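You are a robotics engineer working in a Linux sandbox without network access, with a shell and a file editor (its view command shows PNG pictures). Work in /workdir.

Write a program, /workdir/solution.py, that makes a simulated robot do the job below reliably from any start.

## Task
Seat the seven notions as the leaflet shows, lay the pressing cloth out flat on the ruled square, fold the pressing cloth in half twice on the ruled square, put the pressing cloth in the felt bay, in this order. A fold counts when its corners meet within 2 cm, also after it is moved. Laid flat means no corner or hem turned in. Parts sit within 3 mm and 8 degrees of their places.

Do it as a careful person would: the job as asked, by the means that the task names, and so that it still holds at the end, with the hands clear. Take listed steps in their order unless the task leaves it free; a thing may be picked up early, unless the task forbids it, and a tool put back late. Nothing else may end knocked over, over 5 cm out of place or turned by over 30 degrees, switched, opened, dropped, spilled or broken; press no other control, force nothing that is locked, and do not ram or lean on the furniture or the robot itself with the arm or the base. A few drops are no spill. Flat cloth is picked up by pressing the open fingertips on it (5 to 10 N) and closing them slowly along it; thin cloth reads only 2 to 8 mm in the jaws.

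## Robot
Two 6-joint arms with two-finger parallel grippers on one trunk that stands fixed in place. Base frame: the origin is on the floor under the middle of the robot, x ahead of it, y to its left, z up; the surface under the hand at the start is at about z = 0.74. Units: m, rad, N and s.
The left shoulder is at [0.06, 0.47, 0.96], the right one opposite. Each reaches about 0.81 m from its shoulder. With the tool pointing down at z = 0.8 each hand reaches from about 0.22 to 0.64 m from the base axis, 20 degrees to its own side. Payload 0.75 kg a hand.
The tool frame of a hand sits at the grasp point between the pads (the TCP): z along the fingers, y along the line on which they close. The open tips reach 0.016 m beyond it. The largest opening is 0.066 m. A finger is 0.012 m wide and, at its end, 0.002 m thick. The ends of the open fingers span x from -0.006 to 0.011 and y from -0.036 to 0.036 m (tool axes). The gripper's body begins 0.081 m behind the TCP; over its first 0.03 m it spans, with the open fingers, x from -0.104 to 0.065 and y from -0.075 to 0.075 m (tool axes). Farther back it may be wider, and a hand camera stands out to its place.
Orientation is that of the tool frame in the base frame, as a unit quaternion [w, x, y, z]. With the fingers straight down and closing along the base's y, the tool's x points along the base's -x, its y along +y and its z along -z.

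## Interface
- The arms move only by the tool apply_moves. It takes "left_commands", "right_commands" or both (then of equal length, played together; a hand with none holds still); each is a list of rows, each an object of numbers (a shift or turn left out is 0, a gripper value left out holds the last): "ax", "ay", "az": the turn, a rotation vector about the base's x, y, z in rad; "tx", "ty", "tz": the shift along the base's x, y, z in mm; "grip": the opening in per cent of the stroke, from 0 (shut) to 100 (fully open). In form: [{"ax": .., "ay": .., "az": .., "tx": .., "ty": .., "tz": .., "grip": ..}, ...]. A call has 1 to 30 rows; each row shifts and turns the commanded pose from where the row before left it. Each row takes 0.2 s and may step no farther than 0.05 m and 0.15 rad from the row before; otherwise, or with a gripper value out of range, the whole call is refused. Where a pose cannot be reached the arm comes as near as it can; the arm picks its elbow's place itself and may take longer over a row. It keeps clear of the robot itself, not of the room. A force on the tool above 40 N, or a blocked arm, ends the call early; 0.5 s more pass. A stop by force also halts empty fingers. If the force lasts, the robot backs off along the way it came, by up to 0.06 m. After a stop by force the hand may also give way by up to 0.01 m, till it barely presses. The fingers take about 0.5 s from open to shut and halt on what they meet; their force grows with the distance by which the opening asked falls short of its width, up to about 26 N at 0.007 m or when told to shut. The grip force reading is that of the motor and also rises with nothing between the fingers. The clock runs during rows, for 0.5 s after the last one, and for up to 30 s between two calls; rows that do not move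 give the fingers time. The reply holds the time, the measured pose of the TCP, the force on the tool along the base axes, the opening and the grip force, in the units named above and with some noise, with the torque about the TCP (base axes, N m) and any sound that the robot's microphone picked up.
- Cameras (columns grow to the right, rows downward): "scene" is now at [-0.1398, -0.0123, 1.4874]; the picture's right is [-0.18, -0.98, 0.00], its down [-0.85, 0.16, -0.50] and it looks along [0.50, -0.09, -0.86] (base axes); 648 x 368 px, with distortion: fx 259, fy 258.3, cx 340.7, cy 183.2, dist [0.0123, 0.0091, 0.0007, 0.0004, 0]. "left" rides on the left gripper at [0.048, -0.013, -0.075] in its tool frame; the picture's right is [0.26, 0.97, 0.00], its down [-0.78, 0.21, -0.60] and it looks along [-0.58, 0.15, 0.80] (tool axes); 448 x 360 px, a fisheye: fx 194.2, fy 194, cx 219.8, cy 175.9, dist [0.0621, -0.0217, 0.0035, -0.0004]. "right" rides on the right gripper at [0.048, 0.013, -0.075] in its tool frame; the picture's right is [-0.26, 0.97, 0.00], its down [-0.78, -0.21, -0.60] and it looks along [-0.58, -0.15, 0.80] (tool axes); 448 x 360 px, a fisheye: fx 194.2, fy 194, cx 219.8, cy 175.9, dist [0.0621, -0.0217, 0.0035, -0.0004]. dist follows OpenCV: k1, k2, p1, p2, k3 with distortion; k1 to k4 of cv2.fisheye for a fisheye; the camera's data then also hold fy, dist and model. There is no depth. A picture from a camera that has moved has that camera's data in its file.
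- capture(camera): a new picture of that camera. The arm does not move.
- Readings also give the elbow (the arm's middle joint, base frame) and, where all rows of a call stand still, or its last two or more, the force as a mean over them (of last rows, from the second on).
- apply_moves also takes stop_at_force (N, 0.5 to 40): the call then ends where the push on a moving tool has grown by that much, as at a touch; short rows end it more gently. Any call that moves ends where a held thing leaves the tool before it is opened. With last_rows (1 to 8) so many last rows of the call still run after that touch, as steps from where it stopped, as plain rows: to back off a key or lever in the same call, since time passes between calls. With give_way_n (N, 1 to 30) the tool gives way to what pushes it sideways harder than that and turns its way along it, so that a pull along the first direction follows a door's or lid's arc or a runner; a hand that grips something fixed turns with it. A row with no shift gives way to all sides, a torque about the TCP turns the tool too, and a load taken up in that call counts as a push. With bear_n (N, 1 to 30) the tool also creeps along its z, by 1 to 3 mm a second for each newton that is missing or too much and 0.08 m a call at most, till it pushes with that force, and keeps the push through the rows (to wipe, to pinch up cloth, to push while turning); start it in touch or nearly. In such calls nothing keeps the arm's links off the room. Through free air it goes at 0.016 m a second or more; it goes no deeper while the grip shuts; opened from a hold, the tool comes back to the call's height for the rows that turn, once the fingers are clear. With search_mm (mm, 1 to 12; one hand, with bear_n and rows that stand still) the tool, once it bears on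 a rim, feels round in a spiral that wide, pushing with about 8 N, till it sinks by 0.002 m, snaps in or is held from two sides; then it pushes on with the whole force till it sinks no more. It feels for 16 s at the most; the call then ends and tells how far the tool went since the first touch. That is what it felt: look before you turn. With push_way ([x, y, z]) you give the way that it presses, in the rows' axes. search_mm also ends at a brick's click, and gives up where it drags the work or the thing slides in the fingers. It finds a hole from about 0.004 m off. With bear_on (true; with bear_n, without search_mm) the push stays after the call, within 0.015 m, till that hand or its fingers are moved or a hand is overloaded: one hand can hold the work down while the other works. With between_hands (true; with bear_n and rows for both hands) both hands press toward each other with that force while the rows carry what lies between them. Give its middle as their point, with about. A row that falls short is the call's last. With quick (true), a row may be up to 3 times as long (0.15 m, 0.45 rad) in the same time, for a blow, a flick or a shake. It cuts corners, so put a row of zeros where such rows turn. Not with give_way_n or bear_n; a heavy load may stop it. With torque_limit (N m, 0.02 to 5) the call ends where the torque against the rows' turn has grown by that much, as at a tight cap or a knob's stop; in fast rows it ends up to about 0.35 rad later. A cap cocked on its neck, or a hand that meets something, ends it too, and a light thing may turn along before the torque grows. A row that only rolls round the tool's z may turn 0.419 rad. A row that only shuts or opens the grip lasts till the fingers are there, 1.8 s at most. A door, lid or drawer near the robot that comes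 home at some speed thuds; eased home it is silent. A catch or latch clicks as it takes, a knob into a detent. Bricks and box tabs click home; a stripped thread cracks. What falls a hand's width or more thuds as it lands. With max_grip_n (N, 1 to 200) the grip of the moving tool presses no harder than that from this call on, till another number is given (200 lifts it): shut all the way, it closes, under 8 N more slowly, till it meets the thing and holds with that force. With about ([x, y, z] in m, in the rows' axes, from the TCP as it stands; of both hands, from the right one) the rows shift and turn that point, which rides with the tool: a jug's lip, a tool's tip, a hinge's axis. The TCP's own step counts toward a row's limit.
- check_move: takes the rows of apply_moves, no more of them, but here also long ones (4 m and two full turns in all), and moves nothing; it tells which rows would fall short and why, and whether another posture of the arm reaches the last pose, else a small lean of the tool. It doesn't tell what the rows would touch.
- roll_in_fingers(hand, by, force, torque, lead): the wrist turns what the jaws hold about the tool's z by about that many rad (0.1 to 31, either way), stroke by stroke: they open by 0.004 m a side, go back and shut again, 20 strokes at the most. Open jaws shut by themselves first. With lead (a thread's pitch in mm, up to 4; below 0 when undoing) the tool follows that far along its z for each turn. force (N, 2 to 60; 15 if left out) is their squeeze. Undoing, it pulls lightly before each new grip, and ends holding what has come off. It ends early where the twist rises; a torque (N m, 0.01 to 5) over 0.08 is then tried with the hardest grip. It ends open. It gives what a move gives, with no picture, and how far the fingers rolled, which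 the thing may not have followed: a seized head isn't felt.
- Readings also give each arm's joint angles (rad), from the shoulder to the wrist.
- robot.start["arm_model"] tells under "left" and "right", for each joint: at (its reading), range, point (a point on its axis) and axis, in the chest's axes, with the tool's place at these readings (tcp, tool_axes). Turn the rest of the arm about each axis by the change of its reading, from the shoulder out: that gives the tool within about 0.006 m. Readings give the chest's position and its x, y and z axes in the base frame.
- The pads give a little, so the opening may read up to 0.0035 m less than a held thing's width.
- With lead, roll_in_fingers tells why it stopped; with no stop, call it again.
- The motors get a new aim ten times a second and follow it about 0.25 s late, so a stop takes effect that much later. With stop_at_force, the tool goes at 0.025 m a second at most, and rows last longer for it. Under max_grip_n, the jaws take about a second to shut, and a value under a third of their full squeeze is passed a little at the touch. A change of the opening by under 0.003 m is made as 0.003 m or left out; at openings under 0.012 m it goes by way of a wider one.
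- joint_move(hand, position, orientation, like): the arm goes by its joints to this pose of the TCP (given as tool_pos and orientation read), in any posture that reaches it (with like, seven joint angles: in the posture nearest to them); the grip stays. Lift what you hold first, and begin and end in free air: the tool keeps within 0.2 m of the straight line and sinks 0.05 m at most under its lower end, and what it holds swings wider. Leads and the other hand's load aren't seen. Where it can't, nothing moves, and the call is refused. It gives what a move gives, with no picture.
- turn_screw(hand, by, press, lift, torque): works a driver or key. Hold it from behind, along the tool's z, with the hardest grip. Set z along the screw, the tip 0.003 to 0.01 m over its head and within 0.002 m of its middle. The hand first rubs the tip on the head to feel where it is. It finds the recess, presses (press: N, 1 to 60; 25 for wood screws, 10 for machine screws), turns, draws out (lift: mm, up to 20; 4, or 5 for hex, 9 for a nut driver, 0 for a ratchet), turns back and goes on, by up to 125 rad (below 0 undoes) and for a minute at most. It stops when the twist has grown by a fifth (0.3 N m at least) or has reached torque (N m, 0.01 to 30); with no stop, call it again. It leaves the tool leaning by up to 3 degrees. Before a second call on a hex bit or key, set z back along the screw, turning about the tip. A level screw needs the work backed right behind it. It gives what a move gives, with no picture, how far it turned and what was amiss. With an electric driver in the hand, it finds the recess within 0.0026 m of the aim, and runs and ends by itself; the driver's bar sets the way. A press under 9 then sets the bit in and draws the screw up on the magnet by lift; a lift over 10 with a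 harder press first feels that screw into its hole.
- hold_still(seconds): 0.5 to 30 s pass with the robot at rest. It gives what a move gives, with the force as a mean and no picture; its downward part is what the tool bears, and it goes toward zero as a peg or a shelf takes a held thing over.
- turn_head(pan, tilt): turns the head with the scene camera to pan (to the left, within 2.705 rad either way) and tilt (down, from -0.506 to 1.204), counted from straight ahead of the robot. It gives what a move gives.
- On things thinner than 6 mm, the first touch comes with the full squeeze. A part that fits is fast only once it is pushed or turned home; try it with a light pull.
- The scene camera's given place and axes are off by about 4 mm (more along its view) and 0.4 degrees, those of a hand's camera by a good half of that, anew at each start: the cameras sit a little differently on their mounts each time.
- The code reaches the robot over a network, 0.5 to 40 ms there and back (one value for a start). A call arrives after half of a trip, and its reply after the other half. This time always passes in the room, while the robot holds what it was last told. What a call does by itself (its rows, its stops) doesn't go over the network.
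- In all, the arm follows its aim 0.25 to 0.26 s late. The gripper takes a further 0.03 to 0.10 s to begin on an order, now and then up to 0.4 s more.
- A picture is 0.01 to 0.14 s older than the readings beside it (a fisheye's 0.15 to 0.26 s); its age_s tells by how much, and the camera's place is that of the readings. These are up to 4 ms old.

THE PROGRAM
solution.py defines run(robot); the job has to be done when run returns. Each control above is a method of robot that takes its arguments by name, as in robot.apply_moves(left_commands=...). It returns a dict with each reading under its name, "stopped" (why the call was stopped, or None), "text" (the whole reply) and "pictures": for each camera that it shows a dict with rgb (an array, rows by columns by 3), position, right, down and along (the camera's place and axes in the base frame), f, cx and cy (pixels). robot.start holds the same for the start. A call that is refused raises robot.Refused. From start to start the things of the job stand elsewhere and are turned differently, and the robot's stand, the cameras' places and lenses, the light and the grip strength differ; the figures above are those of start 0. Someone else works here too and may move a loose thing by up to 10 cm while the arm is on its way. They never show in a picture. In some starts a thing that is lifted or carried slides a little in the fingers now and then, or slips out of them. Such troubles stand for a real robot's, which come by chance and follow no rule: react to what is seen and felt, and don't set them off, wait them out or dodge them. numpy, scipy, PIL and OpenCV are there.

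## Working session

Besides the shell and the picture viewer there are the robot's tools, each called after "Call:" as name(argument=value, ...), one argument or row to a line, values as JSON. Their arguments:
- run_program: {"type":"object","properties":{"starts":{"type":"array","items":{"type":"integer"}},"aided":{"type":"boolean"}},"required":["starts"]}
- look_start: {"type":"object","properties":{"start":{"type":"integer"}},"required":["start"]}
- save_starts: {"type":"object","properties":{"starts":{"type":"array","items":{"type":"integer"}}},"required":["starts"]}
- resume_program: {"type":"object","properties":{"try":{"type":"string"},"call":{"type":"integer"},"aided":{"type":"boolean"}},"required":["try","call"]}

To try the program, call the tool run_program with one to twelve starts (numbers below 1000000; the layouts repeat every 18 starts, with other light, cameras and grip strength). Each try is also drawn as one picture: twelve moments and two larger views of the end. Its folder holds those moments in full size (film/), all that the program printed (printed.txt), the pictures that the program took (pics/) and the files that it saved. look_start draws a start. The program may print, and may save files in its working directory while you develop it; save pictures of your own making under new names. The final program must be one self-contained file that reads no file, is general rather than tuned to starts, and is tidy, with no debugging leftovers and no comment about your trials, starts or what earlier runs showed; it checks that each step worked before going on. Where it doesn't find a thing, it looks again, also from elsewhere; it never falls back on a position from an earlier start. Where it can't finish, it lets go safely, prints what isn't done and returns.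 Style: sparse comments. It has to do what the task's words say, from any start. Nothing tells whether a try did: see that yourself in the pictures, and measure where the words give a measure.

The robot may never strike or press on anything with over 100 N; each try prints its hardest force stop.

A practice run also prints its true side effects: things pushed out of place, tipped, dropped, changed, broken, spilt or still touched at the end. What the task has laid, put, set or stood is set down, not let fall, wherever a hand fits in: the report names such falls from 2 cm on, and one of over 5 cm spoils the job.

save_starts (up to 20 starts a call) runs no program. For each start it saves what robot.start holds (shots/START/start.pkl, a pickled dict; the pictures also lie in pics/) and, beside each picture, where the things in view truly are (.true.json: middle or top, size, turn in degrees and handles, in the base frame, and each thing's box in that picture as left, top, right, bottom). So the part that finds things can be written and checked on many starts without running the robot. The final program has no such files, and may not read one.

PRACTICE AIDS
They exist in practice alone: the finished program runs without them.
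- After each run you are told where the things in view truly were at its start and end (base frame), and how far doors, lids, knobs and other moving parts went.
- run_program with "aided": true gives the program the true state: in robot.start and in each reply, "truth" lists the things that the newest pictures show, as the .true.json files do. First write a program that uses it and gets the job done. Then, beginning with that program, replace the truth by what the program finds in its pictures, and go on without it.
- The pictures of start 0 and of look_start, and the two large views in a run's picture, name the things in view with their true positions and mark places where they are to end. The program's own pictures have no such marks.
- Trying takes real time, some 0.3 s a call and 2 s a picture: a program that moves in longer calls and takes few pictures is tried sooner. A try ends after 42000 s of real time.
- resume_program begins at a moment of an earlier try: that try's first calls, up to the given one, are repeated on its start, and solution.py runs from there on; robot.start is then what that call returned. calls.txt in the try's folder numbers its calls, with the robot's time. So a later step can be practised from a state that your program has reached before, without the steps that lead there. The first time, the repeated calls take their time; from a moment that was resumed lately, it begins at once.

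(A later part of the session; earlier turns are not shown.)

```bash
cd /workdir; ls; wc -l src/*.py; ls runs 2>/dev/null | tail -20
```

```text
all.sh
an1.py
an2.py
an3.py
an4.py
an5.py
bak_src_087
bak_src_109
bak_src_143
bak_src_166
bak_src_176
bak_src_181
bak_src_202
bak_src_207
bak_src_217
bak_src_224
bak_src_227
both.sh
build.py
by.py
cl.py
cm.py
common.py
cs.py
cu.py
cv.py
cv2_.py
cv3.py
cv4.py
cv5.py
cv6.py
dev.py
devhook.py
e.py
e1.py
e10.py
e11.py
e12.py
e13.py
e14.py
e15.py
e16.py
e17.py
e18.py
e19.py
e2.py
e20.py
e21.py
e22.py
e23.py
e24.py
e25.py
e26.py
e27.py
e28.py
e29.py
e3.py
e30.py
e31.py
e32.py
e33.py
e34.py
e35.py
e36.py
e37.py
e38.py
e39.py
e4.py
e40.py
e41.py
e42.py
e43.py
e44.py
e45.py
e46.py
e47.py
e48.py
e49.py
e5.py
e50.py
e51.py
e52.py
e53.py
e54.py
e55.py
e56.py
e57.py
e58.py
e59.py
e6.py
e60.py
e61.py
e62.py
e63.py
e64.py
e65.py
e66.py
e67.py
e68.py
e7.py
e70.py
e71.py
e72.py
e73.py
e74.py
e75.py
e76.py
e77.py
e78.py
e79.py
e8.py
e80.py
e81.py
e82.py
e83.py
e84.py
e85.py
e86.py
e87.py
e88.py
e9.py
ed1.py
ed2.py
ed3.py
ed4.py
ed5.py
ed6.py
ed7.py
ed8.py
ed9.py
ep.py
fs.py
geo.py
held.pkl
hf.py
holds.pkl
hp.py
hp2.py
hv.py
hw.py
hw2.py
hw3.py
hw4.py
hz.py
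kin.py
last.py
lg.sh
matfit.py
mont.py
nv.py
old
p.sh
pics
pk.py
plot.py
pnp0.pkl
pnp5.pkl
pull_square.txt
runs
sh.py
sheet.py
shots
solution.py
solution_227.py
sp.py
sq.py
sq2.py
src
st.py
st2.py
start0
sub.py
t1.py
t62.py
t_all.py
t_ang.py
t_arc2.py
t_arch.py
t_area.py
t_c1.py
t_cand.py
t_clear.py
t_cloth.py
t_depth.py
t_det.py
t_det2.py
t_det3.py
t_diag.py
t_drag.py
t_enc.py
t_f1.py
t_find.py
t_finger.py
t_fl.py
t_flat.py
t_flip.py
t_gap.py
t_hand.py
t_held.py
t_held2.py
t_hold.py
t_hold2.py
t_init.py
t_ins.py
t_land.py
t_len.py
t_lim.py
t_m.py
t_mat.py
t_mat2.py
t_ov.py
t_ov2.py
t_ov3.py
t_pair.py
t_pen.py
t_pen2.py
t_pin.py
t_pink.py
t_prof.py
t_prof2.py
t_prof3.py
t_q.py
t_r.py
t_reach.py
t_reg.py
t_roll.py
t_spot.py
t_spot2.py
t_swing.py
t_tab.py
t_tab2.py
t_tape.py
t_thim.py
t_thim2.py
t_tray.py
t_tray2.py
t_tray3.py
t_turn.py
t_wb.py
t_wheel.py
t_z.py
tape.pkl
tb.py
tilt.py
tk.py
tr.py
tr2.py
tr3.py
ts.py
tv.py
v2.sh
v3.sh
v4.sh
view
x.sh
zc.py
zk.py
zn.py
zs.py
zz.py
   275 src/a_geometry.py
   307 src/b_robot.py
   152 src/c_mat.py
   244 src/d_cloth_sight.py
   126 src/e_tray_sight.py
   177 src/f_notion_sight.py
   427 src/f_notions.py
   513 src/g_cloth.py
   314 src/h_fold.py
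   162 src/i_job.py
  2697 total
226_start148
227_start1000
227_start1001
227_start1002
227_start1003
227_start1004
227_start1005
227_start1006
227_start1007
227_start1008
227_start1009
227_start1010
227_start1011
228_start148
229_start156
229_start166
229_start176
229_start183
229_start185
229_start189
```

```bash
cd /workdir; cat src/h_fold.py
```

```text
BITE = 0.057


class Crease:
    """Pinches up both ends of the middle line, lets the halves hang together and lays them down trailing."""

    WIDTH = 0.035
    DROP = 0.138

    def __init__(self, rig, left, right):
        self.rig = rig
        self.along = unit(at_height(right - left, 0))
        self.ahead = np.cross(UP, self.along)
        self.ends = {rig.left: at_height(left, TABLE), rig.right: at_height(right, TABLE)}
        self.finish = (rig.mat([max(0.285 - rig.mat.p[0], -0.125), 0, 0]) - (left + right) / 2) @ self.ahead
        self.start = (rig.mat([0.155, 0, 0]) - (left + right) / 2) @ self.ahead
        for least in np.arange(0.1, 0.7, 0.03):
            self.poses = {arm: self.astride(arm, least) for arm in rig.arms}
            if apart(*self.poses.values(), OPENING) > 0.02:
                break

    def astride(self, arm, least):
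        inward = arm.side * self.along
        poses = [touching(self.ends[arm] + 0.016 * inward, bearing(inward), lean) for lean in np.arange(least, 0.72, 0.03)]
        return next((pose for pose in poses if arm.reaches(pose, REACH)), poses[-1])

    def at(self, x, z, back=0.0):
        poses = {}
        for arm, pose in self.poses.items():
            tip = pose([0, 0, TIP]) + self.ahead * x + UP * z - arm.side * self.along * 0.002
            yaw, lean = yaw_and_lean(pose.R)
            for more in np.arange(0, 0.5, 0.02):
                R = tool_axes(yaw, lean + (more * heading(arm.outward(tip)) + back * self.ahead)[:2])
                poses[arm] = Pose(tip - R @ [0, 0, TIP], R)
                if arm.reaches(poses[arm]):
                    break
        return poses

    def carry(self, *stations):
        poses = [self.at(*station) for station in stations]
        return self.rig.move({arm: [station[arm] for station in poses] for arm in self.poses}, 0.012)

    def take(self):
        gather(self.rig, self.poses, self.WIDTH, 6.0)
        return self.carry((0, 0.03)) and all(map(holds_cloth, self.poses))

    def lay(self):
        rig, drop = self.rig, self.DROP
        if not self.carry((0, drop + 0.02), (self.start, drop + 0.025, 0.38)):
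            return False
        rig.pause(1.0)
        path = [(0.0, drop + 0.007), (0.4, drop - 0.011), (0.55, drop - 0.027), (0.71, 0.6 * drop), (0.86, 0.33 * drop),
                (0.96, 0.018), (1.0, 0.012)]
        done = self.carry(*[(self.start + (self.finish - self.start) * t, z, np.interp(t, [0.5, 1], [0.38, 0.2])) for t, z in path])
        rig.let_go(rig.arms, 0.03, 5)
        rig.move({arm: [arm.pose.shifted(UP * z - self.ahead * 0.012) for z in (0.04, 0.1)] for arm in rig.arms}, 0.015)
        return done


def first_fold(rig, whole):
    corners = whole.sheet()
    crease = Crease(rig, (corners[0].p + corners[3].p) / 2, (corners[1].p + corners[2].p) / 2)
    hover(rig, crease.poses)
    ends = []
    for arm, guess in crease.ends.items():
        close, inward = close_map(rig, arm), arm.side * crease.along
        cloth = close if close.view.sure and close.hem_near(guess, inward) is not None else whole
        hem = cloth.hem_near(guess, inward)
        if hem is None:
            return False
        ends.append(cloth.band_edge(hem, inward, whole.blue_side(crease.ahead)))
    crease = Crease(rig, *ends)
    rig.folded_side = -crease.ahead
    rig.top_checks = [whole.blue_side(way) @ way > 0 for way in (crease.along, -crease.ahead)]
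    return crease.take() and crease.lay()


def strip_place(rig):
    return rig.mat * flat_pose(max(0.412 - rig.mat.p[0], -0.015), 0.04 + rig.cloth_y, 0, 0)


def turn_strip(rig, cloth):
    """Turns the once folded cloth a quarter turn under two fingertips, so that its fold lies on the left."""
    def moved(spot, t):
        goal = strip_place(rig)([0, min(0.6 * give, 0.025), 0])
        return centre + (goal - centre) * min(1, 1.6 * t) + turn(UP * angle * t) @ (spot - centre) * (1 + 0.02 * min(1, 4 * t))

    corners = cloth.sheet()
    centre = middle_of(corners)
    angle = wrap(bearing(rig.mat.R[:, 0]) - bearing(corners[0].p + corners[3].p - corners[1].p - corners[2].p))
    for give in np.arange(0, 0.07, 0.005):
        spots = [at_height(corner.p + inset @ corner.hems, TABLE) for corner, inset in zip(corners, ([0.035 + give, 0.04], [0.04, 0.035]))]
        if length(rig.left.lean_to_reach(moved(spots[0], 1) + UP * TIP)) < 0.75:
            break
    rig.folded_side = rig.mat.R[:, 1]
    return draw_along(rig, {arm: [fingertip(arm, moved(spot, t), arm.outward(spot) + angle * (t - middle)) for t in np.linspace(0, 1, 28)]
                            for arm, spot, middle in zip(rig.arms, spots, (0.6, 0.2))})


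def pinch_edge(rig, arm, hem, inward, lean, shut, thickness):
    """Closes on a hem from outside while the finger on the cloth stays put, which arches all layers together.

    The hand tilts by their thickness, so that the outer finger skims the mat, and less if that finger sticks.
    """
    def at(width):
        p = at_height(hem, TABLE + thickness / 2) + inward * (BITE + 0.004 * (1 - width / OPENING) - width / 2)
        tilt = turn(np.cross(inward, UP) * thickness / max(width, 0.02))
        return Pose(p - tilt @ p, tilt) * touching(p, bearing(inward) - arm.side * np.pi / 2, lean)

    hover(rig, {arm: at(OPENING)})
    look_on_mat(rig, arm)
    if not press(rig, {arm: at(OPENING)}, {arm: OPENING}, 4.0):
        return False
    for _ in range(4):
        widths = np.linspace(arm.width, shut, int(abs(arm.width - shut) / 0.004) + 2)[1:]
        if rig.play({arm: [at(width) for width in widths]}, {arm: widths}, 4.0, stop_at_force=20):
            return True
        thickness -= 0.001
    return False


def look_down(rig, p, ahead, height=0.001):
    """The cloth round p as the right camera shows it from above."""
    rig.make_way(rig.right)
    spot = at_height(p, TABLE + 0.06) - ahead * np.clip(p[0] - 0.46, 0, 0.06)
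    hover(rig, {rig.right: fingertip(rig.right, spot, bearing(ahead))})
    return close_map(rig, rig.right, height)


def loose_corner(rig, p, inward, height=0.001):
    """Where the corners on the strip's right side lie, seen from close by; inward runs along the strip."""
    ahead = inward * np.sign(inward @ rig.mat.R[:, 0])
    cloth, left = look_down(rig, p, ahead, height), np.cross(UP, ahead)
    for way, along in ((left, 0.025 * inward), (inward, 0.016 * left)):
        hem = cloth.hem_near(p + along, way, 0.011)
        p = p if hem is None else hem - along
    return at_height(p, TABLE)


class SideGrip:
    """Hands that point in from their own sides and take cloth by its faces, with one finger under it."""

    LEANS = {"left": 1.0, "right": 1.08}
    SHUT_LEAN = 0.82

    def __init__(self, rig, arms, ahead):
        self.rig, self.ahead = rig, ahead
        self.inward = {arm: arm.side * np.cross(ahead, UP) for arm in arms}

    def leaning(self, arm, tip, lean, width=0.0, page=0.0, swing=0.0):
        """The pose with the lower fingertip at tip, rolled over by the angle page and swung ahead."""
        R = turn(UP * arm.side * swing) @ tool_axes(bearing(self.ahead) + arm.side * page, lean * self.inward[arm][:2])
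        return Pose(tip + R[:, 1] * np.sign(R[2, 1]) * width / 2 - R @ [0, 0, TIP], R)

    def under(self, arm, edge, depth, z=0.0):
        return {arm: self.leaning(arm, at_height(edge, TABLE + z) + depth * self.inward[arm], self.LEANS[arm.name], OPENING)}

    def slip_under(self, arm, edge, depths):
        self.rig.move(self.under(arm, edge, -0.016, 0.009), 0.02)
        self.rig.settle(self.under(arm, edge, -0.01, 0.0025), 0.001)
        for depth in depths:
            self.rig.move(self.under(arm, edge, depth, 0.002), 0.003)

    def shut(self, arm):
        """The hand stands still, so that the lower finger lifts the layers and the upper one drags none."""
        self.rig.grip({arm: 0.0}, int(arm.width / 0.005) + 1)
        self.rig.grip({arm: 0.0})

    def give_up(self, *arms):
        self.rig.move({arm: self.leaning(arm, at_height(tip_of(arm), TABLE + 0.009), self.SHUT_LEAN) for arm in arms}, 0.008)
        self.rig.let_go(arms, 0.016, 2)
        self.rig.move({arm: [arm.pose.shifted(UP * z - self.inward[arm] * out) for out, z in ((0.035, 0.004), (0.04, 0.07))]
                       for arm in arms}, 0.008)


class Page(SideGrip):
    """Takes the near end of the strip from both sides and turns it onto the far end."""

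    FROM_END = 0.021
    HELD = 0.029

    def tip_near(self, arm, p):
        return close_map(self.rig, arm).outermost(p, unit(2 * self.ahead + self.inward[arm]), 0.04)

    def leave_arch(self):
        rig, arm = self.rig, self.rig.left
        rig.move({arm: arm.pose.shifted(UP * 0.004)}, 0.004)
        rig.let_go([arm], 0.046, 2)
        rig.move({arm: arm.pose.shifted(UP * 0.05 - 0.03 * self.inward[arm])}, 0.02)

    def take_hems(self, corner):
        """The right finger goes under both loose layers while the left hand holds them in an arch."""
        rig, arm, way = self.rig, self.rig.right, self.inward[self.rig.right]
        hover(rig, self.under(arm, corner + 0.045 * self.ahead, -0.04))
        for thickness in (0.001, 0.002, 0.003):
            pinch_edge(rig, rig.left, corner + 0.035 * way, self.ahead, 0.8, 0.036, thickness)
            tip = self.tip_near(arm, corner + 0.014 * self.ahead)
            if tip is not None and (tip - corner) @ self.ahead > 0.007:
                self.slip_under(arm, tip + 0.018 * self.ahead, [0.012])
                rig.grip({arm: 0.044}, 5)
                self.leave_arch()
                self.shut(arm)
                return True
            self.leave_arch()
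        return False

    def take_fold(self, corner):
        """An arch leaves the fold's end clear of the mat."""
        rig, arm = self.rig, self.rig.left
        pinch_edge(rig, arm, corner + 0.014 * self.inward[arm], self.ahead, 0.55, 0.024, 0.0005)
        self.leave_arch()
        hover(rig, self.under(arm, corner + 0.035 * self.ahead, -0.02))
        tip = self.tip_near(arm, corner + 0.014 * self.ahead)
        self.slip_under(arm, (corner if tip is None else tip) + self.FROM_END * self.ahead, [0, 0.013])
        self.shut(arm)

    def holds(self, arm):
        """Whether the left hand has the fold, or the right one two flat layers, neither fewer nor a bunch."""
        return 0.0016 < arm.width < 0.012 if arm is self.rig.left else 0.00175 < arm.width < 0.00245

    def landing(self, before, near, far):
        """Draws the strip taut and gives the points at which the fingertips must land."""
        rig, ahead = self.rig, self.ahead
        pulled = {}
        for arm, way in self.inward.items():
            tip = at_height(tip_of(arm), TABLE + self.HELD) - 0.011 * way
            pulled[arm] = self.leaning(arm, tip - 0.7 * ahead * min((tip - near[arm]) @ ahead - 0.008, tip[0] - 0.27), self.SHUT_LEAN)
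        rig.move(pulled, 0.004)
        rig.pause()
        after = ClothMap(rig.scene(), rig.mat, free=rig.free)
        far = {arm: far[arm] + after.shift_since(before, far[arm] + 0.03 * (way - ahead)) for arm, way in self.inward.items()}
        rig.bottom_corner = far[rig.right]
        return {arm: far[arm] + depth * self.inward[arm] - flap * ahead
                for arm, (depth, flap) in zip(rig.arms, ((0.016, self.FROM_END - 0.002), self.flap(after.view)))}

    def flap(self, view):
        """How far the side and the end of the strip will stand out from the right hand's fingertips."""
        rig, tip = self.rig, tip_of(self.rig.right)
        cloth = ClothMap(view, rig.mat, 0.001, tip[2] - TABLE)
        x, y = ((cloth.plan.points[cloth.mask] - tip) @ np.c_[self.ahead, self.inward[rig.right]]).T
        end = min(((x < 0.004) & (np.abs(y + 0.01) < 0.01)).sum() * cloth.plan.cell ** 2 / 0.02, 0.04)
        side = -np.percentile(np.append(y[(x < 0.004) & (np.abs(y + 0.02) < 0.03)], -0.02), 2)
        return np.clip(0.0167 + 0.8 * side - 0.68 * end, 0.014, 0.027), 0.0105 + 0.62 * end

    def arc(self, arm, end, swing, roll):
        start, pages = at_height(tip_of(arm), TABLE) + 0.002 * self.inward[arm], np.linspace(0, np.pi, 50)[1:]
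        return [self.leaning(arm, start + (end - start) * t + UP * (self.HELD * (1 - t) + 0.085 * np.sin(page)),
                             self.SHUT_LEAN + 0.13 * t + 0.3 * np.sin(page), 0, roll * page / np.pi, swing * t ** 2)
                for page, t in zip(pages, (1 - np.cos(pages)) / 2)]

    def turn_onto(self, ends):
        rig, paths, releases = self.rig, {}, {}
        widths = np.linspace(0, 0.016, 4)[1:]
        excess = length(ends[rig.left] - ends[rig.right]) - length(tip_of(rig.left) - tip_of(rig.right)) + 0.004
        for arm, share, height in zip(rig.arms, (0.85, 0.15), (0.018, 0.013)):
            end = ends[arm] + share * max(excess, 0) * self.inward[arm] + UP * height
            swing = next((swing for swing in np.arange(0, 0.8, 0.05)
                          if arm.reaches(self.leaning(arm, end, 0.95, 0, np.pi, swing), REACH)), 0.8)
            q = arm.q
            for pose in self.arc(arm, end, swing, np.pi)[::4]:
                q = arm.solve(pose, q)
            roll = np.pi - max(0, abs(q[-1]) + 0.12 - arm.limits[-1, 1])
            paths[arm] = self.arc(arm, end, swing, roll)
            releases[arm] = [self.leaning(arm, end, 0.95, width, roll, swing) for width in widths]
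        done = rig.play(paths) and all(map(holds_cloth, rig.arms))
        if not rig.settle({arm: path[-1] for arm, path in paths.items()}, 0.002, 2):
            rig.settle({rig.right: paths[rig.right][-1]}, 0.003, 2)
        rig.play(releases, dict.fromkeys(rig.arms, widths))
        rig.let_go(rig.arms, widths[-1], 1)
        rig.move({arm: [path[-1].shifted(shift) for shift in (0.04 * back + UP * 0.004, 0.05 * back + UP * 0.08)]
                  for arm, path in releases.items() for back in [-unit(at_height(arm.pose.R[:, 2], 0))]}, 0.008)
        rig.play({arm: [arm.true(arm.q * [1, 1, 1, 1, 1, 1 - t]) for t in np.linspace(0, 0.8, 18)] for arm in rig.arms})
        return done


def second_fold(rig, cloth):
    for _ in range(2):
        if square_up(rig, cloth, strip_place(rig), [(-0.105, 0.04), (0.105, -0.02)], 0.02, 0.06):
            cloth = survey(rig)
            if not lies_as(cloth, TURNED_STRIP):
                return False
    corners = cloth.sheet()
    ahead = lengthwise(corners)
    page = Page(rig, rig.arms, ahead)
    far = {rig.left: at_height(corners[3].p, TABLE), rig.right: loose_corner(rig, corners[2].p, -ahead)}
    near = {rig.left: at_height(corners[0].p, TABLE), rig.right: loose_corner(rig, corners[1].p, ahead)}
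    if not page.take_hems(near[rig.right]):
        return False
    if not page.holds(rig.right):
        page.give_up(rig.right)
        return False
    page.take_fold(near[rig.left])
    ends = page.landing(cloth, near, far)
    if not all(map(page.holds, rig.arms)):
        page.give_up(*rig.arms)
        return False
    rig.folded_side = -ahead
    return page.turn_onto(ends)


def slide_folded(rig, start, end, angle=0.0):
    """Slides folded cloth under the right hand's open fingers and then turns it."""
    def at(p, yaw):
        poses = [touching(at_height(p, TABLE + 0.002), yaw, lean) for lean in np.arange(0, 0.75, 0.01)]
        return next((pose for pose in poses if arm.reaches(pose, REACH - 0.008)), poses[-1])

    arm = rig.right
    yaw, end = arm.outward(start), at_height(end, TABLE + 0.002)
    path = [at(p, yaw) for p in np.linspace(start, end, int(length(end - start) / 0.007) + 2)]
    path += [touching(end, yaw + angle * t, 0) for t in np.linspace(0, 1, int(abs(angle) / 0.08) + 1)[1:]]
    hover(rig, {arm: path[0]})
    done = press(rig, {arm: path[0]}, {arm: OPENING}) and rig.play({arm: path}, loads=6.0)
    lift(rig, arm)
    return done
```

```bash
cd /workdir; cat src/i_job.py; cat e70.py tr.py; cat p.sh lg.sh
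```

```text
WHOLE, STRIP, TURNED_STRIP, QUARTER = (1, 1), (1, 0.5), (0.5, 1), (0.5, 0.5)
CORNER_GAP = 0.017


def lies_as(cloth, shape, leeway=1):
    """Whether the cloth is a rectangle with these parts of its width across and along the ruled square."""
    corners = cloth.sheet()
    return (corners is not None and abs(cloth.area / (np.prod(shape) * CLOTH ** 2) - 0.99) < 0.13 * leeway
            and np.abs(sides_of(corners) - CLOTH * np.array(shape * 2)).max() < 0.035 * leeway)


def reshape(rig, cloth, step, before, after):
    """The cloth once the step has given it its new shape; None if it has lost the old one instead."""
    for _ in range(7):
        if cloth is None or not lies_as(cloth, before):
            break
        if not step(rig, cloth):
            put_down(rig)
        cloth = survey(rig)
        if lies_as(cloth, after):
            return cloth
    return None


def fold(rig, cloth):
    cloth = reshape(rig, cloth, first_fold, WHOLE, STRIP)
    cloth = reshape(rig, cloth, turn_strip, STRIP, TURNED_STRIP)
    return reshape(rig, cloth, second_fold, TURNED_STRIP, QUARTER)


def take_by_fold(rig, cloth):
    """Takes all four layers at the middle of the fold on the right, while the left hand keeps them from shifting."""
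    arm, corners = rig.right, cloth.sheet()
    grip = SideGrip(rig, [arm], lengthwise(corners))
    edge, left = at_height(0.495 * corners[1].p + 0.505 * corners[2].p, TABLE), grip.inward[arm]
    hover(rig, grip.under(arm, edge, -0.02))
    seen = close_map(rig, arm, 0.006).outermost(edge - 0.025 * grip.ahead, left, 0.02)
    if seen is None or abs((seen - edge) @ left) > 0.016:
        return False
    put_finger(rig, rig.left, at_height((corners[0].p + corners[3].p) / 2, TABLE + 0.003) - 0.03 * left, 5.0)
    grip.slip_under(arm, edge + left * ((seen - edge) @ left), [0.006, 0.014])
    grip.shut(arm)
    lift(rig, rig.left, by=0.09)
    if arm.width < 0.002:
        grip.give_up(arm)
        return False
    return True


def lay_in_bay(rig):
    """Draws the cloth by its fold over the wall of the bay, so that the loose corners trail and stay flat."""
    def at(y, z, width=0.0):
        return grip.leaning(arm, rig.tray(BAY + [-0.004, y, z]), 0.76, width)

    arm, left = rig.right, rig.tray.R[:, 1]
    grip, widths = SideGrip(rig, [arm], rig.tray.R[:, 0]), np.linspace(0, 0.016, 4)[1:]
    rig.move({arm: [arm.pose.shifted(UP * 0.025 - 0.01 * left), at(0.19, 0.06), at(0.08, 0.06), at(0, 0.05), at(-0.05, 0.035),
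                    at(-0.045, 0.009)]}, 0.009)
    rig.play({arm: [at(-0.045, 0.009, width) for width in widths]}, {arm: widths})
    rig.let_go([arm], widths[-1], 1)
    rig.move({arm: [arm.pose.shifted(UP * 0.015 - 0.02 * left), arm.pose.shifted(UP * 0.08 - 0.06 * left)]}, 0.008)


def open_corner(rig, cloth):
    """Where the four corners of the twice folded cloth lie; the first of its hems runs to the second fold."""
    corners = cloth.sheet()
    fold = heading(bearing(rig.folded_side) + wrap(bearing(lengthwise(corners)) - bearing(rig.folded_side), np.pi / 2))
    hems = np.array([fold, np.cross(fold, UP)])
    return Corner(min((corner.p for corner in corners), key=lambda p: p @ hems.sum(0)), hems, rig.top_checks)


def overhang(rig, cloth):
    """How far the upper half hides the corners of the lower one, along either hem."""
    guess = open_corner(rig, cloth)
    top = look_down(rig, guess.p, -guess.hems[0], 0.004).top_corner(guess)
    return np.zeros(2) if top is None else np.maximum(guess.hems @ (rig.bottom_corner - top.tip), 0)


def top_in_bay(rig):
    """The top corner of the cloth if all of it lies inside the walls."""
    checks = find_checks(survey(rig).view, rig.mat)
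    if checks is None or (np.abs(rig.tray.local(checks) - BAY)[:, :2] > BAY_SIZE / 2).any():
        return None
    guess = corner_in_bay(rig, checks)
    hover(rig, {rig.right: fingertip(rig.right, guess.p + [-0.04, 0, 0.03], bearing(rig.tray.R[:, 0]))})
    return ClothMap(rig.look(rig.right), Pose(rig.tray(BAY), rig.tray.R), 0.001, BOARD + 0.004, size=BAY_SIZE).top_corner(guess)


def corners_meet(top, hidden):
    """Whether the top corner, what stands out under it and the hidden corners, which lag as they trail, lie together."""
    return top.misfit < 0.6 and top.from_fold < 0.162 and length(np.maximum(top.inset, hidden * [1.35, 1.2])) < CORNER_GAP


def stow(rig, cloth, notions):
    """Turns the second fold to the right and draws the cloth into the bay by it; its top corner there, or None."""
    goal = rig.mat([min(0.425 - rig.mat.p[0], 0.02), rig.cloth_y + 0.035, 0])
    for _ in range(7):
        middle = middle_of(cloth.sheet())
        angle = wrap(bearing(-rig.tray.R[:, 1]) - bearing(open_corner(rig, cloth).hems[0]))
        if abs(angle) > 0.3 or length(middle - goal) > 0.035:
            slide_folded(rig, middle, goal, angle + np.clip(angle / 2, -0.3, 0.3))
            rig.folded_side = -rig.tray.R[:, 1]
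        else:
            find_tray(rig, notions)
            if take_by_fold(rig, cloth):
                lay_in_bay(rig)
                top = top_in_bay(rig)
                if top is not None:
                    return top
        cloth = survey(rig)
        if not lies_as(cloth, QUARTER, 2):
            break
    return None


def open_out(rig, top):
    """Unrolls badly folded cloth out of the bay and hangs it by the two corners of its top layer."""
    draw_from_bay(rig, top)
    let_go, cloth = at_height(tip_of(rig.right), TABLE), survey(rig)
    rig.folded_side = -rig.mat.R[:, 0]
    found = cloth.corners(let_go, 0.06)
    if not found or cloth.area < 0.33 * CLOTH ** 2:
        return False
    end = cloth.outermost(rig.mat.p, unit(rig.mat.R @ [-1, 1, 0]), MAT[0])
    hem = unit(found[0].p - end)
    other = Corner(end + hem * max(length(found[0].p - end) - 0.285, 0), np.array([hem, np.cross(UP, hem)]),
                   (1 - top.blue[0], top.blue[1]))
    taken = (take_corner(rig, rig.left, found[0], 1, surroundings(rig))
             and take_corner(rig, rig.right, other, 1, surroundings(rig) + hand_solids(rig.left.pose), covering=True))
    return lay_taken(rig, taken, 1)


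def fold_and_stow(rig, notions):
    top = None
    for _ in range(12):
        spread = hang_and_lay(rig) if top is None else open_out(rig, top)
        cloth, top = fold(rig, smooth(rig)) if spread else None, None
        if cloth is not None:
            hidden = overhang(rig, cloth)
            top = stow(rig, cloth, notions)
            if top is not None and corners_meet(top, hidden):
                rig.park(*rig.arms)
                return
    raise Failed("no attempt left the cloth neatly folded in the bay")


def run(robot):
    rig, left_to_do = Rig(robot), "seating the notions, folding the cloth and stowing it"
    try:
        rig.park(*rig.arms)
        calibrate_scene(rig)
        for arm in rig.arms[::-1]:
            rig.make_way(arm)
            calibrate_arm(rig, arm)
        notions = seat_notions(rig)
        left_to_do = "folding the cloth and stowing it"
        make_room(rig, notions)
        fold_and_stow(rig, notions)
    except (Failed, robot.Refused) as trouble:
        put_down(rig)
        rig.park(*rig.arms)
        print(f"Not done: {left_to_do} ({trouble}).")
def corners_mm():
    return (1e3*(np.array(SPY.truth['pressing cloth']['own_corners'])-SPY.truth['ruled square']['top'])).round().astype(int)
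def note(tag,ok=True):
    mark(RIG,tag)
    if 'pressing cloth' not in SPY.truth: BRIEF2.append(f"{SPY.n} {tag}{'' if ok else ' NO'}"); return
    T=corners_mm(); g=sorted(int(length(a-b)) for a,b in itertools.combinations(T,2) if length(a-b)<100); g=g[-1:] if len(g)>2 else g
    print('   ',T.tolist(),'top',round(1e3*(SPY.truth['pressing cloth']['top_z']-TABLE)),g)
    BRIEF2.append(f"{SPY.n} {tag}{'' if ok else ' NO'} {g or SPY.truth['pressing cloth']['lies_open']}")
def wrap_fn(name,f,cls=None):
    o=getattr(cls,name) if cls else globals()[name]
    def g(*a,**k):
        r=o(*a,**k); f(r,*a); return r
    setattr(cls,name,g) if cls else globals().__setitem__(name,g)
LAST={}
def say(name,f=lambda r:r,cls=None): wrap_fn(name,lambda r,*a:print(SPY.n,name,None if r is None else f(r),[round(1e3*x.width,1) for x in RIG.arms]),cls)
def shape():
    c=LAST['cloth']; C=c.sheet(); [d for d in LOG if not d['fisheye']][-1]['tag']='state'; print('    area',round(c.area/0.09,3),round(c.enclosed,2),C and round(1e3*c.dent(C)),C and [(mm(k.p)[:2],round(1e3*k.short)) for k in C])
wrap_fn('survey',lambda r,*a:LAST.update(cloth=r))
def diags(r,rig,c,*a):
    C=c.sheet(); T=corners_mm() if 'pressing cloth' in SPY.truth else np.zeros((4,3)); print('   diags seen',[round(1e3*length(C[a].p-C[b].p)) for a,b in((3,1),(0,2))],'true',length((T[:2]-T[2:])[:,:2]).round(),length((T-np.roll(T,-1,0))[:,:2]).round())
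wrap_fn('square_up',diags)
def told(r,c,sh,lee=1):
    if LAST.get('told') is not c and sh!=WHOLE: LAST['told']=c; note({STRIP:'f1',TURNED_STRIP:'turn',QUARTER:'f2' if lee==1 else 'q'}[sh],r); shape()
    elif not r: print('   not',sh)
wrap_fn('lies_as',told)
wrap_fn('smooth',lambda r,*a:(note('flat',r is not None),shape()))
wrap_fn('hang_and_lay',lambda r,*a:r or note('hang',False))
wrap_fn('stow',lambda r,*a:(note('stowed',r),LOG[-1].update(tag='state laid')))
wrap_fn('make_room',lambda r,*a:'STATE' in globals() or note('seated'))
for n in 'sweep_out pinch_edge lay_out release_cloth shift_corner shift_cloth take_two_corners first_fold second_fold take_by_fold square_up shake_out put_down'.split(): say(n)
say('loose_corner',lambda p:mm(p)[:2]); say('close_look',lambda c:(mm(c.p)[:2],round(1e3*c.short),round(1e6*c.missing)))
wrap_fn('choose_pair',lambda *a:LOG[-1].update(tag='state pair'))
say('choose_pair',lambda r:([(mm(c.p)[:2],c.blue,float(round(c.misfit,2))) for c in r[:2]],r[2]))
say('landing',lambda e:([mm(tip_of(x)) for x in RIG.arms],[mm(p)[:2] for p in e.values()],'pressing cloth' in SPY.truth and corners_mm().tolist()),Page)
say('take_hems',cls=Page); say('pluck_out'); say('take',cls=Crease)
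wrap_fn('landing',lambda *a:keep('held page',RIG.look(RIG.right),spot=tip_of(RIG.right)),Page)
def body(robot):
    try: chain(robot)
    finally:
        if Q.get('brief'): BRIEF.append(' | '.join(BRIEF2))
ROUNDS=[0]
def limited(name):
    o=globals()[name]
    def g(*a):
        ROUNDS[0]+=1
        if ROUNDS[0]>Q.get('rounds',3): raise Failed('dev limit')
        return o(*a)
    globals()[name]=g
limited('hang_and_lay'); limited('open_out')
say('open_out'); say('take_corner'); say('draw_from_bay')
def chain(robot):
    exec(Q.get('do',''),globals())
    if 'STATE' not in globals() and not Q.get('cloth'): return real_run(robot)
    global NOTIONS
    if Q.get('cloth'):
        rig,L,R=begin(robot); NOTIONS=the_notions(); find_tray(rig,NOTIONS); make_room(rig,NOTIONS)
    else: rig,L,R=resume(robot)
    exec(Q.get('go','fold_and_stow(rig,NOTIONS)'),globals(),locals())
TR=[]
def offs(tag,full=0,cam=None):
    v=_scene(RIG)
    if 'pressing cloth' not in SPY.truth: return
    C=1e3*RIG.mat.local(own(RIG)); f=lambda d:','.join(str(int(round(x))) for x in d)
    LAST.setdefault('ORD',[0,1,2,3])
    if tag=='arch':
        o=np.argsort(C[:,0]); n,fa=o[:2],o[2:]; n=n[np.argsort(C[n,2])]; fa=fa[np.argsort(-C[fa,2])]
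        LAST['ORD']=[0,1,2,3] if set(n)=={2,3} else [fa[0],fa[1],n[0],n[1]]
    C=C[LAST['ORD']]
    s=f"{tag} {f(C[2]-C[3])}"+(f" t{f((C[3]-1e3*RIG.mat.local(tip_of(RIG.right)))[:2])} w{round(1e3*RIG.right.width,1)}" if full==1 else '')
    if full==2: s=f"{tag} 1:{f((C[1]-C[0]))} 3:{f((C[3]-C[0]))} 2:{f((C[2]-C[0]))} G{int(round(max(length(a-b) for a,b in itertools.combinations(C,2))))}"
    print(SPY.n,s); TR.append(s)
def tipn(r,pg,arm,p):
    LOG[-1].update(tag='tipnear '+arm.name,spot=p)
    if arm is RIG.right:
        s='tip None' if r is None else f'tip {1e3*(r-p)@pg.ahead+14:.0f},{1e3*(r-p)@pg.inward[arm]:.0f}'; TR.append(s); print(SPY.n,s); offs('arch')
wrap_fn('tip_near',tipn,Page)
wrap_fn('slip_under',lambda r,pg,arm,*a:isinstance(pg,Page) and arm is RIG.right and keep('tunnel',RIG.look(arm),spot=a[0]),SideGrip)
wrap_fn('take_hems',lambda r,*a:r and (offs('shut',1),keep('shut',RIG.look(RIG.right),spot=tip_of(RIG.right))),Page)

wrap_fn('landing',lambda *a:offs('pull',1),Page)
wrap_fn('turn_onto',lambda *a:offs('F2',2),Page)
wrap_fn('find_tray',lambda *a:RIG.folded_side is not None and offs('Q',2))
wrap_fn('take_by_fold',lambda *a:Q.get('held') and offs('held',2))
def body(robot):
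    global VAR
    VAR=int(robot.start['pictures']['scene']['rgb'][::7,::7].astype(int).sum())
    try: chain(robot)
    finally:
        BRIEF.append(' | '.join(b for b in BRIEF2 if 'NO' in b or 'turn' in b or 'stowed' in b)); BRIEF.append(' | '.join(TR))

wrap_fn('flap',lambda r,*a:print(SPY.n,'flap',np.round(1e3*np.array(r)),'bottom',mm(RIG.bottom_corner)),Page)
def seen_top(r,m,guess):
    keep('z top' if m.mat is RIG.mat else 'z bay',m.view,spot=guess.p,hems=guess.hems,blue=guess.blue,bottom=RIG.bottom_corner,floor=(m.mat.p,m.mat.R))
wrap_fn('top_corner',seen_top,ClothMap)
def met(r,top,h):
    offs('BAY',2); s=f'meet {r} {(1e3*top.hems@(top.p-top.tip)).round().astype(int)} {(1e3*h).round().astype(int)} m{top.misfit:.2f}'; print(SPY.n,s); TR.append(s)
wrap_fn('corners_meet',met)
#!/bin/bash
# p.sh eN.py RUN 'params'
cd /workdir; (echo "$3"; cat $1) > ep.py; ./x.sh ep.py $2
#!/bin/bash
# lg.sh RUN START FROM-REGEX LINES
awk "/$3/{p=1} p" /workdir/runs/$1_start$2/log.txt | grep -v "not (\|release_cloth\|put_down" | head -${4:-40} | sed 's/, /,/g; s/  */ /g; s/the force on the tool changed.*/force/; s/array//; s/== call//' | cut -c1-${5:-170}
```

```bash
cd /workdir; cat dev.py sq2.py; cat devhook.py
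```

```text
import glob, pickle, json, sys
def source(parts=None):
    return "\n\n".join(open(f).read() for f in sorted(glob.glob('/workdir/src/*.py')) if parts is None or f.split('/')[-1][0] in parts)
exec(compile(source(),'merged','exec'))
open('/workdir/view/merged.py','w').write(source())
from mont import montage
np.set_printoptions(precision=4,suppress=True,linewidth=170)
def loadpic(f):
    p=json.load(open(f[:-4]+'.json')); p['rgb']=cv2.imread(f)[:,:,::-1].copy(); return p
def show(f,rgb): cv2.imwrite('/workdir/view/'+f+'.png',np.ascontiguousarray(np.clip(rgb,0,255).astype(np.uint8)[:,:,::-1]))
def truth(s):
    t={}
    for c in ['scene','left','right']:
        for th in json.load(open(f'/workdir/shots/{s}/pics/000_{c}.true.json'))['things']: t[th['name']]=th
    return t
def shot(s): return pickle.load(open(f'/workdir/shots/{s}/start.pkl','rb'))
def qR(q): return Rotation.from_quat([q[1],q[2],q[3],q[0]]).as_matrix()
def big(rgb,S): return cv2.resize(np.clip(rgb,0,255).astype(np.uint8),None,fx=S,fy=S,interpolation=cv2.INTER_CUBIC)
def dots(im,uv,S,col=(255,0,0),r=1):
    for u in np.reshape(uv,(-1,2)):
        if np.all(abs(u)<5000): cv2.circle(im,tuple((((u+0.5)*S-0.5)*16).astype(int)),int(r*16),col,-1,cv2.LINE_AA,4)
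def views(run):
    L,S=pickle.load(open((glob.glob(f'/workdir/runs/{run}/log.pkl')+glob.glob(f'/workdir/runs/{run}*/log.pkl'))[0],'rb')); out=[]
    for d in L:
        v=View.__new__(View); v.opening=OPENING; v.rgb=cv2.imdecode(np.frombuffer(d['jpg'],np.uint8),1).astype(np.float32)/d.get('scale',1); v.pose=Pose(d['p'],d['R'])
        for k in d:
            if k not in ('p','R','jpg'): setattr(v,k,d[k])
        if 'mount' in d: v.mount=Pose(*d['mount'])
        v.mat=Pose(*d['mat']) if d.get('mat') else Pose(*S[max(S)]['mat']) if S else None
        out.append(v)
    return out
def topview(v,xs,ys,cell,z=TABLE): return Plan(xs,ys,cell,z).draw(v)[::-1,::-1].copy()
def label(im,t):
    im=np.ascontiguousarray(np.clip(im,0,255).astype(np.uint8)); cv2.putText(im,str(t),(3,14),0,0.45,(255,255,0),1); return im
def upright(v): return v.rgb[::-1,::-1] if v.fisheye else v.rgb
def zoom(v,c,half=0.04,n=240):
    z=unit(c-v.pose.p); x=unit(np.cross(z,UP)); y=np.cross(z,x)
    g=np.linspace(-half,half,n); pts=c+g[None,:,None]*x+g[:,None,None]*y
    return np.clip(cv2.remap(v.rgb,v.project(pts).astype(np.float32),None,cv2.INTER_CUBIC),0,255).astype(np.uint8), pts
def tpos(v,n,key='centre'): return np.array(v.truth[n][key])+v.mat.p-v.truth['ruled square']['top']
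NAMES=['blue cotton reel','red cotton reel','black cotton reel','tailors thimble','round tape measure','little pincushion','chalk pen']
from dev import *
# sq2.py RUN_startN:from-to,.. cols px
ims=[]; px=int(sys.argv[3])
for r in sys.argv[1].split(','):
    r,k=r.split(':'); a,b=map(int,k.split('-'))
    for v in [v for v in views(r) if not v.fisheye and a<=v.call<=b]:
        plan=Plan(v.mat.p[0]+np.array([-0.2,0.2]),v.mat.p[1]+np.array([-0.21,0.19]),0.4/px,TABLE+0.003)
        im=np.ascontiguousarray(np.clip(plan.draw(v)*0.9,0,255).astype(np.uint8))
        if 'pressing cloth' in v.truth:
            C=np.array(v.truth['pressing cloth']['own_corners'])+v.mat.p-v.truth['ruled square']['top']
            for k,c in enumerate(plan.index(C)): cv2.circle(im,tuple(int(x) for x in c.round()),3,[(255,0,0),(255,160,0)][k%2],1)
        ims.append(label(np.ascontiguousarray(im[::-1,::-1]),f'{r[-3:]} {v.call}'))
show('a',montage(ims,int(sys.argv[2]),1.0))
import pickle, traceback, time
np.set_printoptions(precision=4,suppress=True,linewidth=170)
LOG=[]; RIG=None
_init=Rig.__init__
def _spy_init(s,r):
    global RIG
    _init(s,r); RIG=s
Rig.__init__=_spy_init
class Spy:
    def __init__(s,r): s.r=r; s.start=r.start; s.Refused=r.Refused; s.n=0; s.truth={}; s.note(r.start); s.clock=0
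    def note(s,rep):
        for t in rep.get('truth',None) or []: s.truth[t['name']]=t
    def __getattr__(s,k):
        f=getattr(s.r,k)
        def g(**kw):
            rep=f(**kw); s.n+=1; s.note(rep); s.clock=rep.get('clock',s.clock)
            if k!='check_move' and (rep['stopped'] or 'out of reach' in rep['text']):
                print('   [call',s.n,'stop]',rep['stopped'],[l[:150] for l in rep['text'].split('\n') if 'out of reach' in l])
            if 'sound' in rep['text'] or 'heard' in rep['text']: print('   [call',s.n,']',[l[:150] for l in rep['text'].split('\n') if 'sound' in l or 'heard' in l])
            return rep
        return g
def keep(tag,view,**extra):
    v=copy.copy(view); d=dict(tag=tag,scale=0.85,mat=None if RIG is None or RIG.mat is None else (RIG.mat.p,RIG.mat.R),call=SPY.n,jpg=cv2.imencode('.png',np.clip(v.rgb*0.85,0,255).round().astype(np.uint8))[1].tobytes(),p=v.pose.p,R=v.pose.R,focal=v.focal,centre=v.centre,dist=v.dist,fisheye=v.fisheye,truth=copy.deepcopy(SPY.truth),**extra)
    if hasattr(v,'mount'): d['mount']=(v.mount.p,v.mount.R); d['opening']=v.opening
    LOG.append(d)
def state(rig):
    return dict(more={k:np.array(getattr(rig,k),float).tolist() for k in ('folded_side','top_checks','bottom_corner') if getattr(rig,k) is not None},clock=SPY.clock,room=(float(rig.cloth_y),tuple(map(float,rig.free))),tray=rig.tray and (rig.tray.p.tolist(),rig.tray.R.tolist()),mat=(rig.mat.p.tolist(),rig.mat.R.tolist()),fix=(rig.scene_fix.p.tolist(),rig.scene_fix.R.tolist()),gains={k:v.tolist() for k,v in rig.gains.items()},arms=[(a.errors.tolist(),a.doubt.tolist(),a.mount_error.tolist()) for a in rig.arms])
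def restore(rig,s):
    rig.mat=Pose(*s['mat']); rig.scene_fix=Pose(*s['fix']); rig.gains.update({k:np.array(v) for k,v in s.get('gains',{}).items()})
    for a,(e,d,m) in zip(rig.arms,s['arms']): a.errors=np.array(e); a.doubt=np.array(d); a.mount_error=np.array(m); a.pose=a.true(a.q)
    global NOTIONS
    NOTIONS=[]
    if s.get('tray'):
        rig.tray=Pose(*s['tray']); NOTIONS=the_notions()
        for n in NOTIONS: n.seated=True; n.pose=rig.tray*Pose(n.seat,np.eye(3))
        for k,x in s.get('more',{}).items(): setattr(rig,k,np.array(x))
        if 'room' in s: rig.cloth_y,rig.free=s['room']; rig.fixtures=tray_solids(rig.tray,NOTIONS)+[Solid(rig.mat,[-0.22,rig.free[1]+0.008,0],[0.05,0.5,0.013])]
        else: make_room(rig,NOTIONS)
STATES={}
def mark(rig,tag):
    STATES[SPY.n]=state(rig); print('== call',SPY.n,'t',SPY.clock,tag)
BRIEF=[]
def devrun(robot,body):
    global SPY
    import io, contextlib
    SPY=Spy(robot); out=io.StringIO()
    with contextlib.redirect_stdout(out):
        try: body(SPY)
        except Failed as e: print(traceback.format_exc()[-1500:]); BRIEF.append('FAILED '+str(e))
        except Exception: print(traceback.format_exc()[-2500:]); BRIEF.append(traceback.format_exc()[-700:])
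    pickle.dump((LOG,STATES),open('log.pkl','wb')); open('log.txt','w').write(out.getvalue())
    print('\n'.join(BRIEF) if BRIEF else out.getvalue())
```

```bash
cd /workdir; for s in 166 156 185 189 183 176; do echo "== $s"; grep -E "tip |arch |shut |pull |F2 |BAY|meet|flat|hang" runs/229_start$s/log.txt | cut -c1-110 | head -45; done
cat > v229.py <<'E'
from dev import *
ims=[]
for r in sys.argv[1].split(','):
    for v in views(r):
        if v.tag in ('tipnear right','tunnel','shut'):
            ims.append(label(zoom(v,np.array(v.spot),0.04,250)[0],f'{r[-3:]} {v.call} {v.tag[:6]}'))
ims=ims[int(sys.argv[2]):int(sys.argv[3])]
show('a',montage(ims,6,1.0))
E
python3 v229.py 229_start185,229_start189,229_start183,229_start156 0 30
```

```text
== 166
== call 166 t 304.5 flat
== call 184 t 338.1 hang
    spread = hang_and_lay(rig) if top is None else open_out(rig, top)
== 156
== call 131 t 242.8 flat
   [call 151 stop] None ["left hand out of reach, approached as far as the arm can: row 1 (row 1: the arm woul
194 tip 21,26
195 arch -16,8,-8
210 shut -13,2,-32 t-25,-37 w1.5
236 tip 21,8
237 arch -10,5,-7
252 shut 1,4,-7 t-14,-23 w2.7
276 tip 19,12
277 arch -2,1,-6
290 shut 13,4,-2 t-2,-36 w2.0
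321 pull 13,3,-3 t-2,-30 w2.0
330 F2 1:1,4,-7 3:1,-14,1 2:-11,-12,0 G21
379 BAY 1:-3,-2,-6 3:10,-6,0 2:8,-13,0 G17
379 meet False [12  3] [ 2 13] m0.32
    spread = hang_and_lay(rig) if top is None else open_out(rig, top)
== 185
== call 122 t 225.8 flat
172 tip 18,12
173 arch -7,1,-10
186 shut 12,9,-18 t2,-27 w2.6
210 tip 21,7
211 arch 11,-4,8
226 shut 30,8,-1 t-17,-34 w2.6
250 tip 20,6
251 arch 6,-2,0
264 shut 19,2,1 t-30,-30 w2.9
291 tip 38,13
292 arch -1,-4,-4
306 shut 7,-12,-33 t-25,-29 w1.9
338 pull 20,-14,-50 t-26,-18 w1.9
347 F2 1:-1,31,0 3:20,26,0 2:-104,26,7 G124
== call 407 t 730.8 hang
    spread = hang_and_lay(rig) if top is None else open_out(rig, top)
== 189
== call 157 t 289.7 flat
211 tip 25,11
212 arch -13,-1,-9
225 shut -2,-4,-2 t-23,-21 w2.1
256 pull -2,-4,-3 t-22,-13 w2.1
265 F2 1:1,14,-2 3:4,-2,1 2:7,-3,5 G19
324 BAY 1:-13,1,-3 3:0,-3,1 2:3,-6,3 G18
324 meet True [7 0] [9 4] m0.13
== 183
   [call 149 stop] None ["left hand out of reach, approached as far as the arm can: row 6 (row 6: the arm woul
== call 165 t 307.2 flat
   [call 183 stop] None ["left hand out of reach, approached as far as the arm can: row 1 (row 1: the arm woul
   [call 185 stop] None ["left hand out of reach, approached as far as the arm can: row 1 (row 1: the arm woul
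228 tip 18,17
229 arch -9,6,-8
244 shut -4,17,-11 t-15,-29 w2.3
273 pull -3,14,-13 t-15,-24 w2.1
282 F2 1:-4,3,-5 3:4,-3,2 2:3,7,5 G13
334 BAY 1:-6,2,-4 3:3,3,2 2:-4,0,4 G11
334 meet True [7 9] [5 3] m0.19
== 176
   [call 165 stop] None ["left hand out of reach, approached as far as the arm can: row 7 (row 7: the arm woul
== call 172 t 321.8 flat
== call 288 t 555.8 flat
   [call 305 stop] None ["left hand out of reach, approached as far as the arm can: row 2 (row 2: the arm woul
   [call 307 stop] None ["left hand out of reach, approached as far as the arm can: row 1 (row 1: the arm woul
341 tip 19,12
342 arch -22,5,-6
356 shut -22,14,-10 t5,-28 w2.2
385 pull -21,10,-14 t4,-23 w1.9
410 tip 25,20
411 arch -14,6,-13
426 shut 8,47,-23 t-16,-36 w2.2
456 pull 7,38,-36 t-14,-30 w2.2
490 tip 34,16
491 arch 7,37,-12
506 shut 15,29,-27 t-27,-30 w1.6
530 tip 32,10
531 arch 8,33,-10
546 shut 15,6,1 t-35,-34 w2.4
576 pull 16,3,6 t-41,-28 w2.4
610 tip 30,13
611 arch 13,4,-6
624 shut 14,3,-1 t-19,-29 w1.9
655 pull 15,1,-3 t-20,-24 w1.9
664 F2 1:-3,5,-3 3:3,-6,3 2:-13,2,19 G24
718 BAY 1:-5,-2,-2 3:5,6,2 2:1,-12,16 G23
718 meet False [21 -1] [2 6] m0.20
    spread = hang_and_lay(rig) if top is None else open_out(rig, top)
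```

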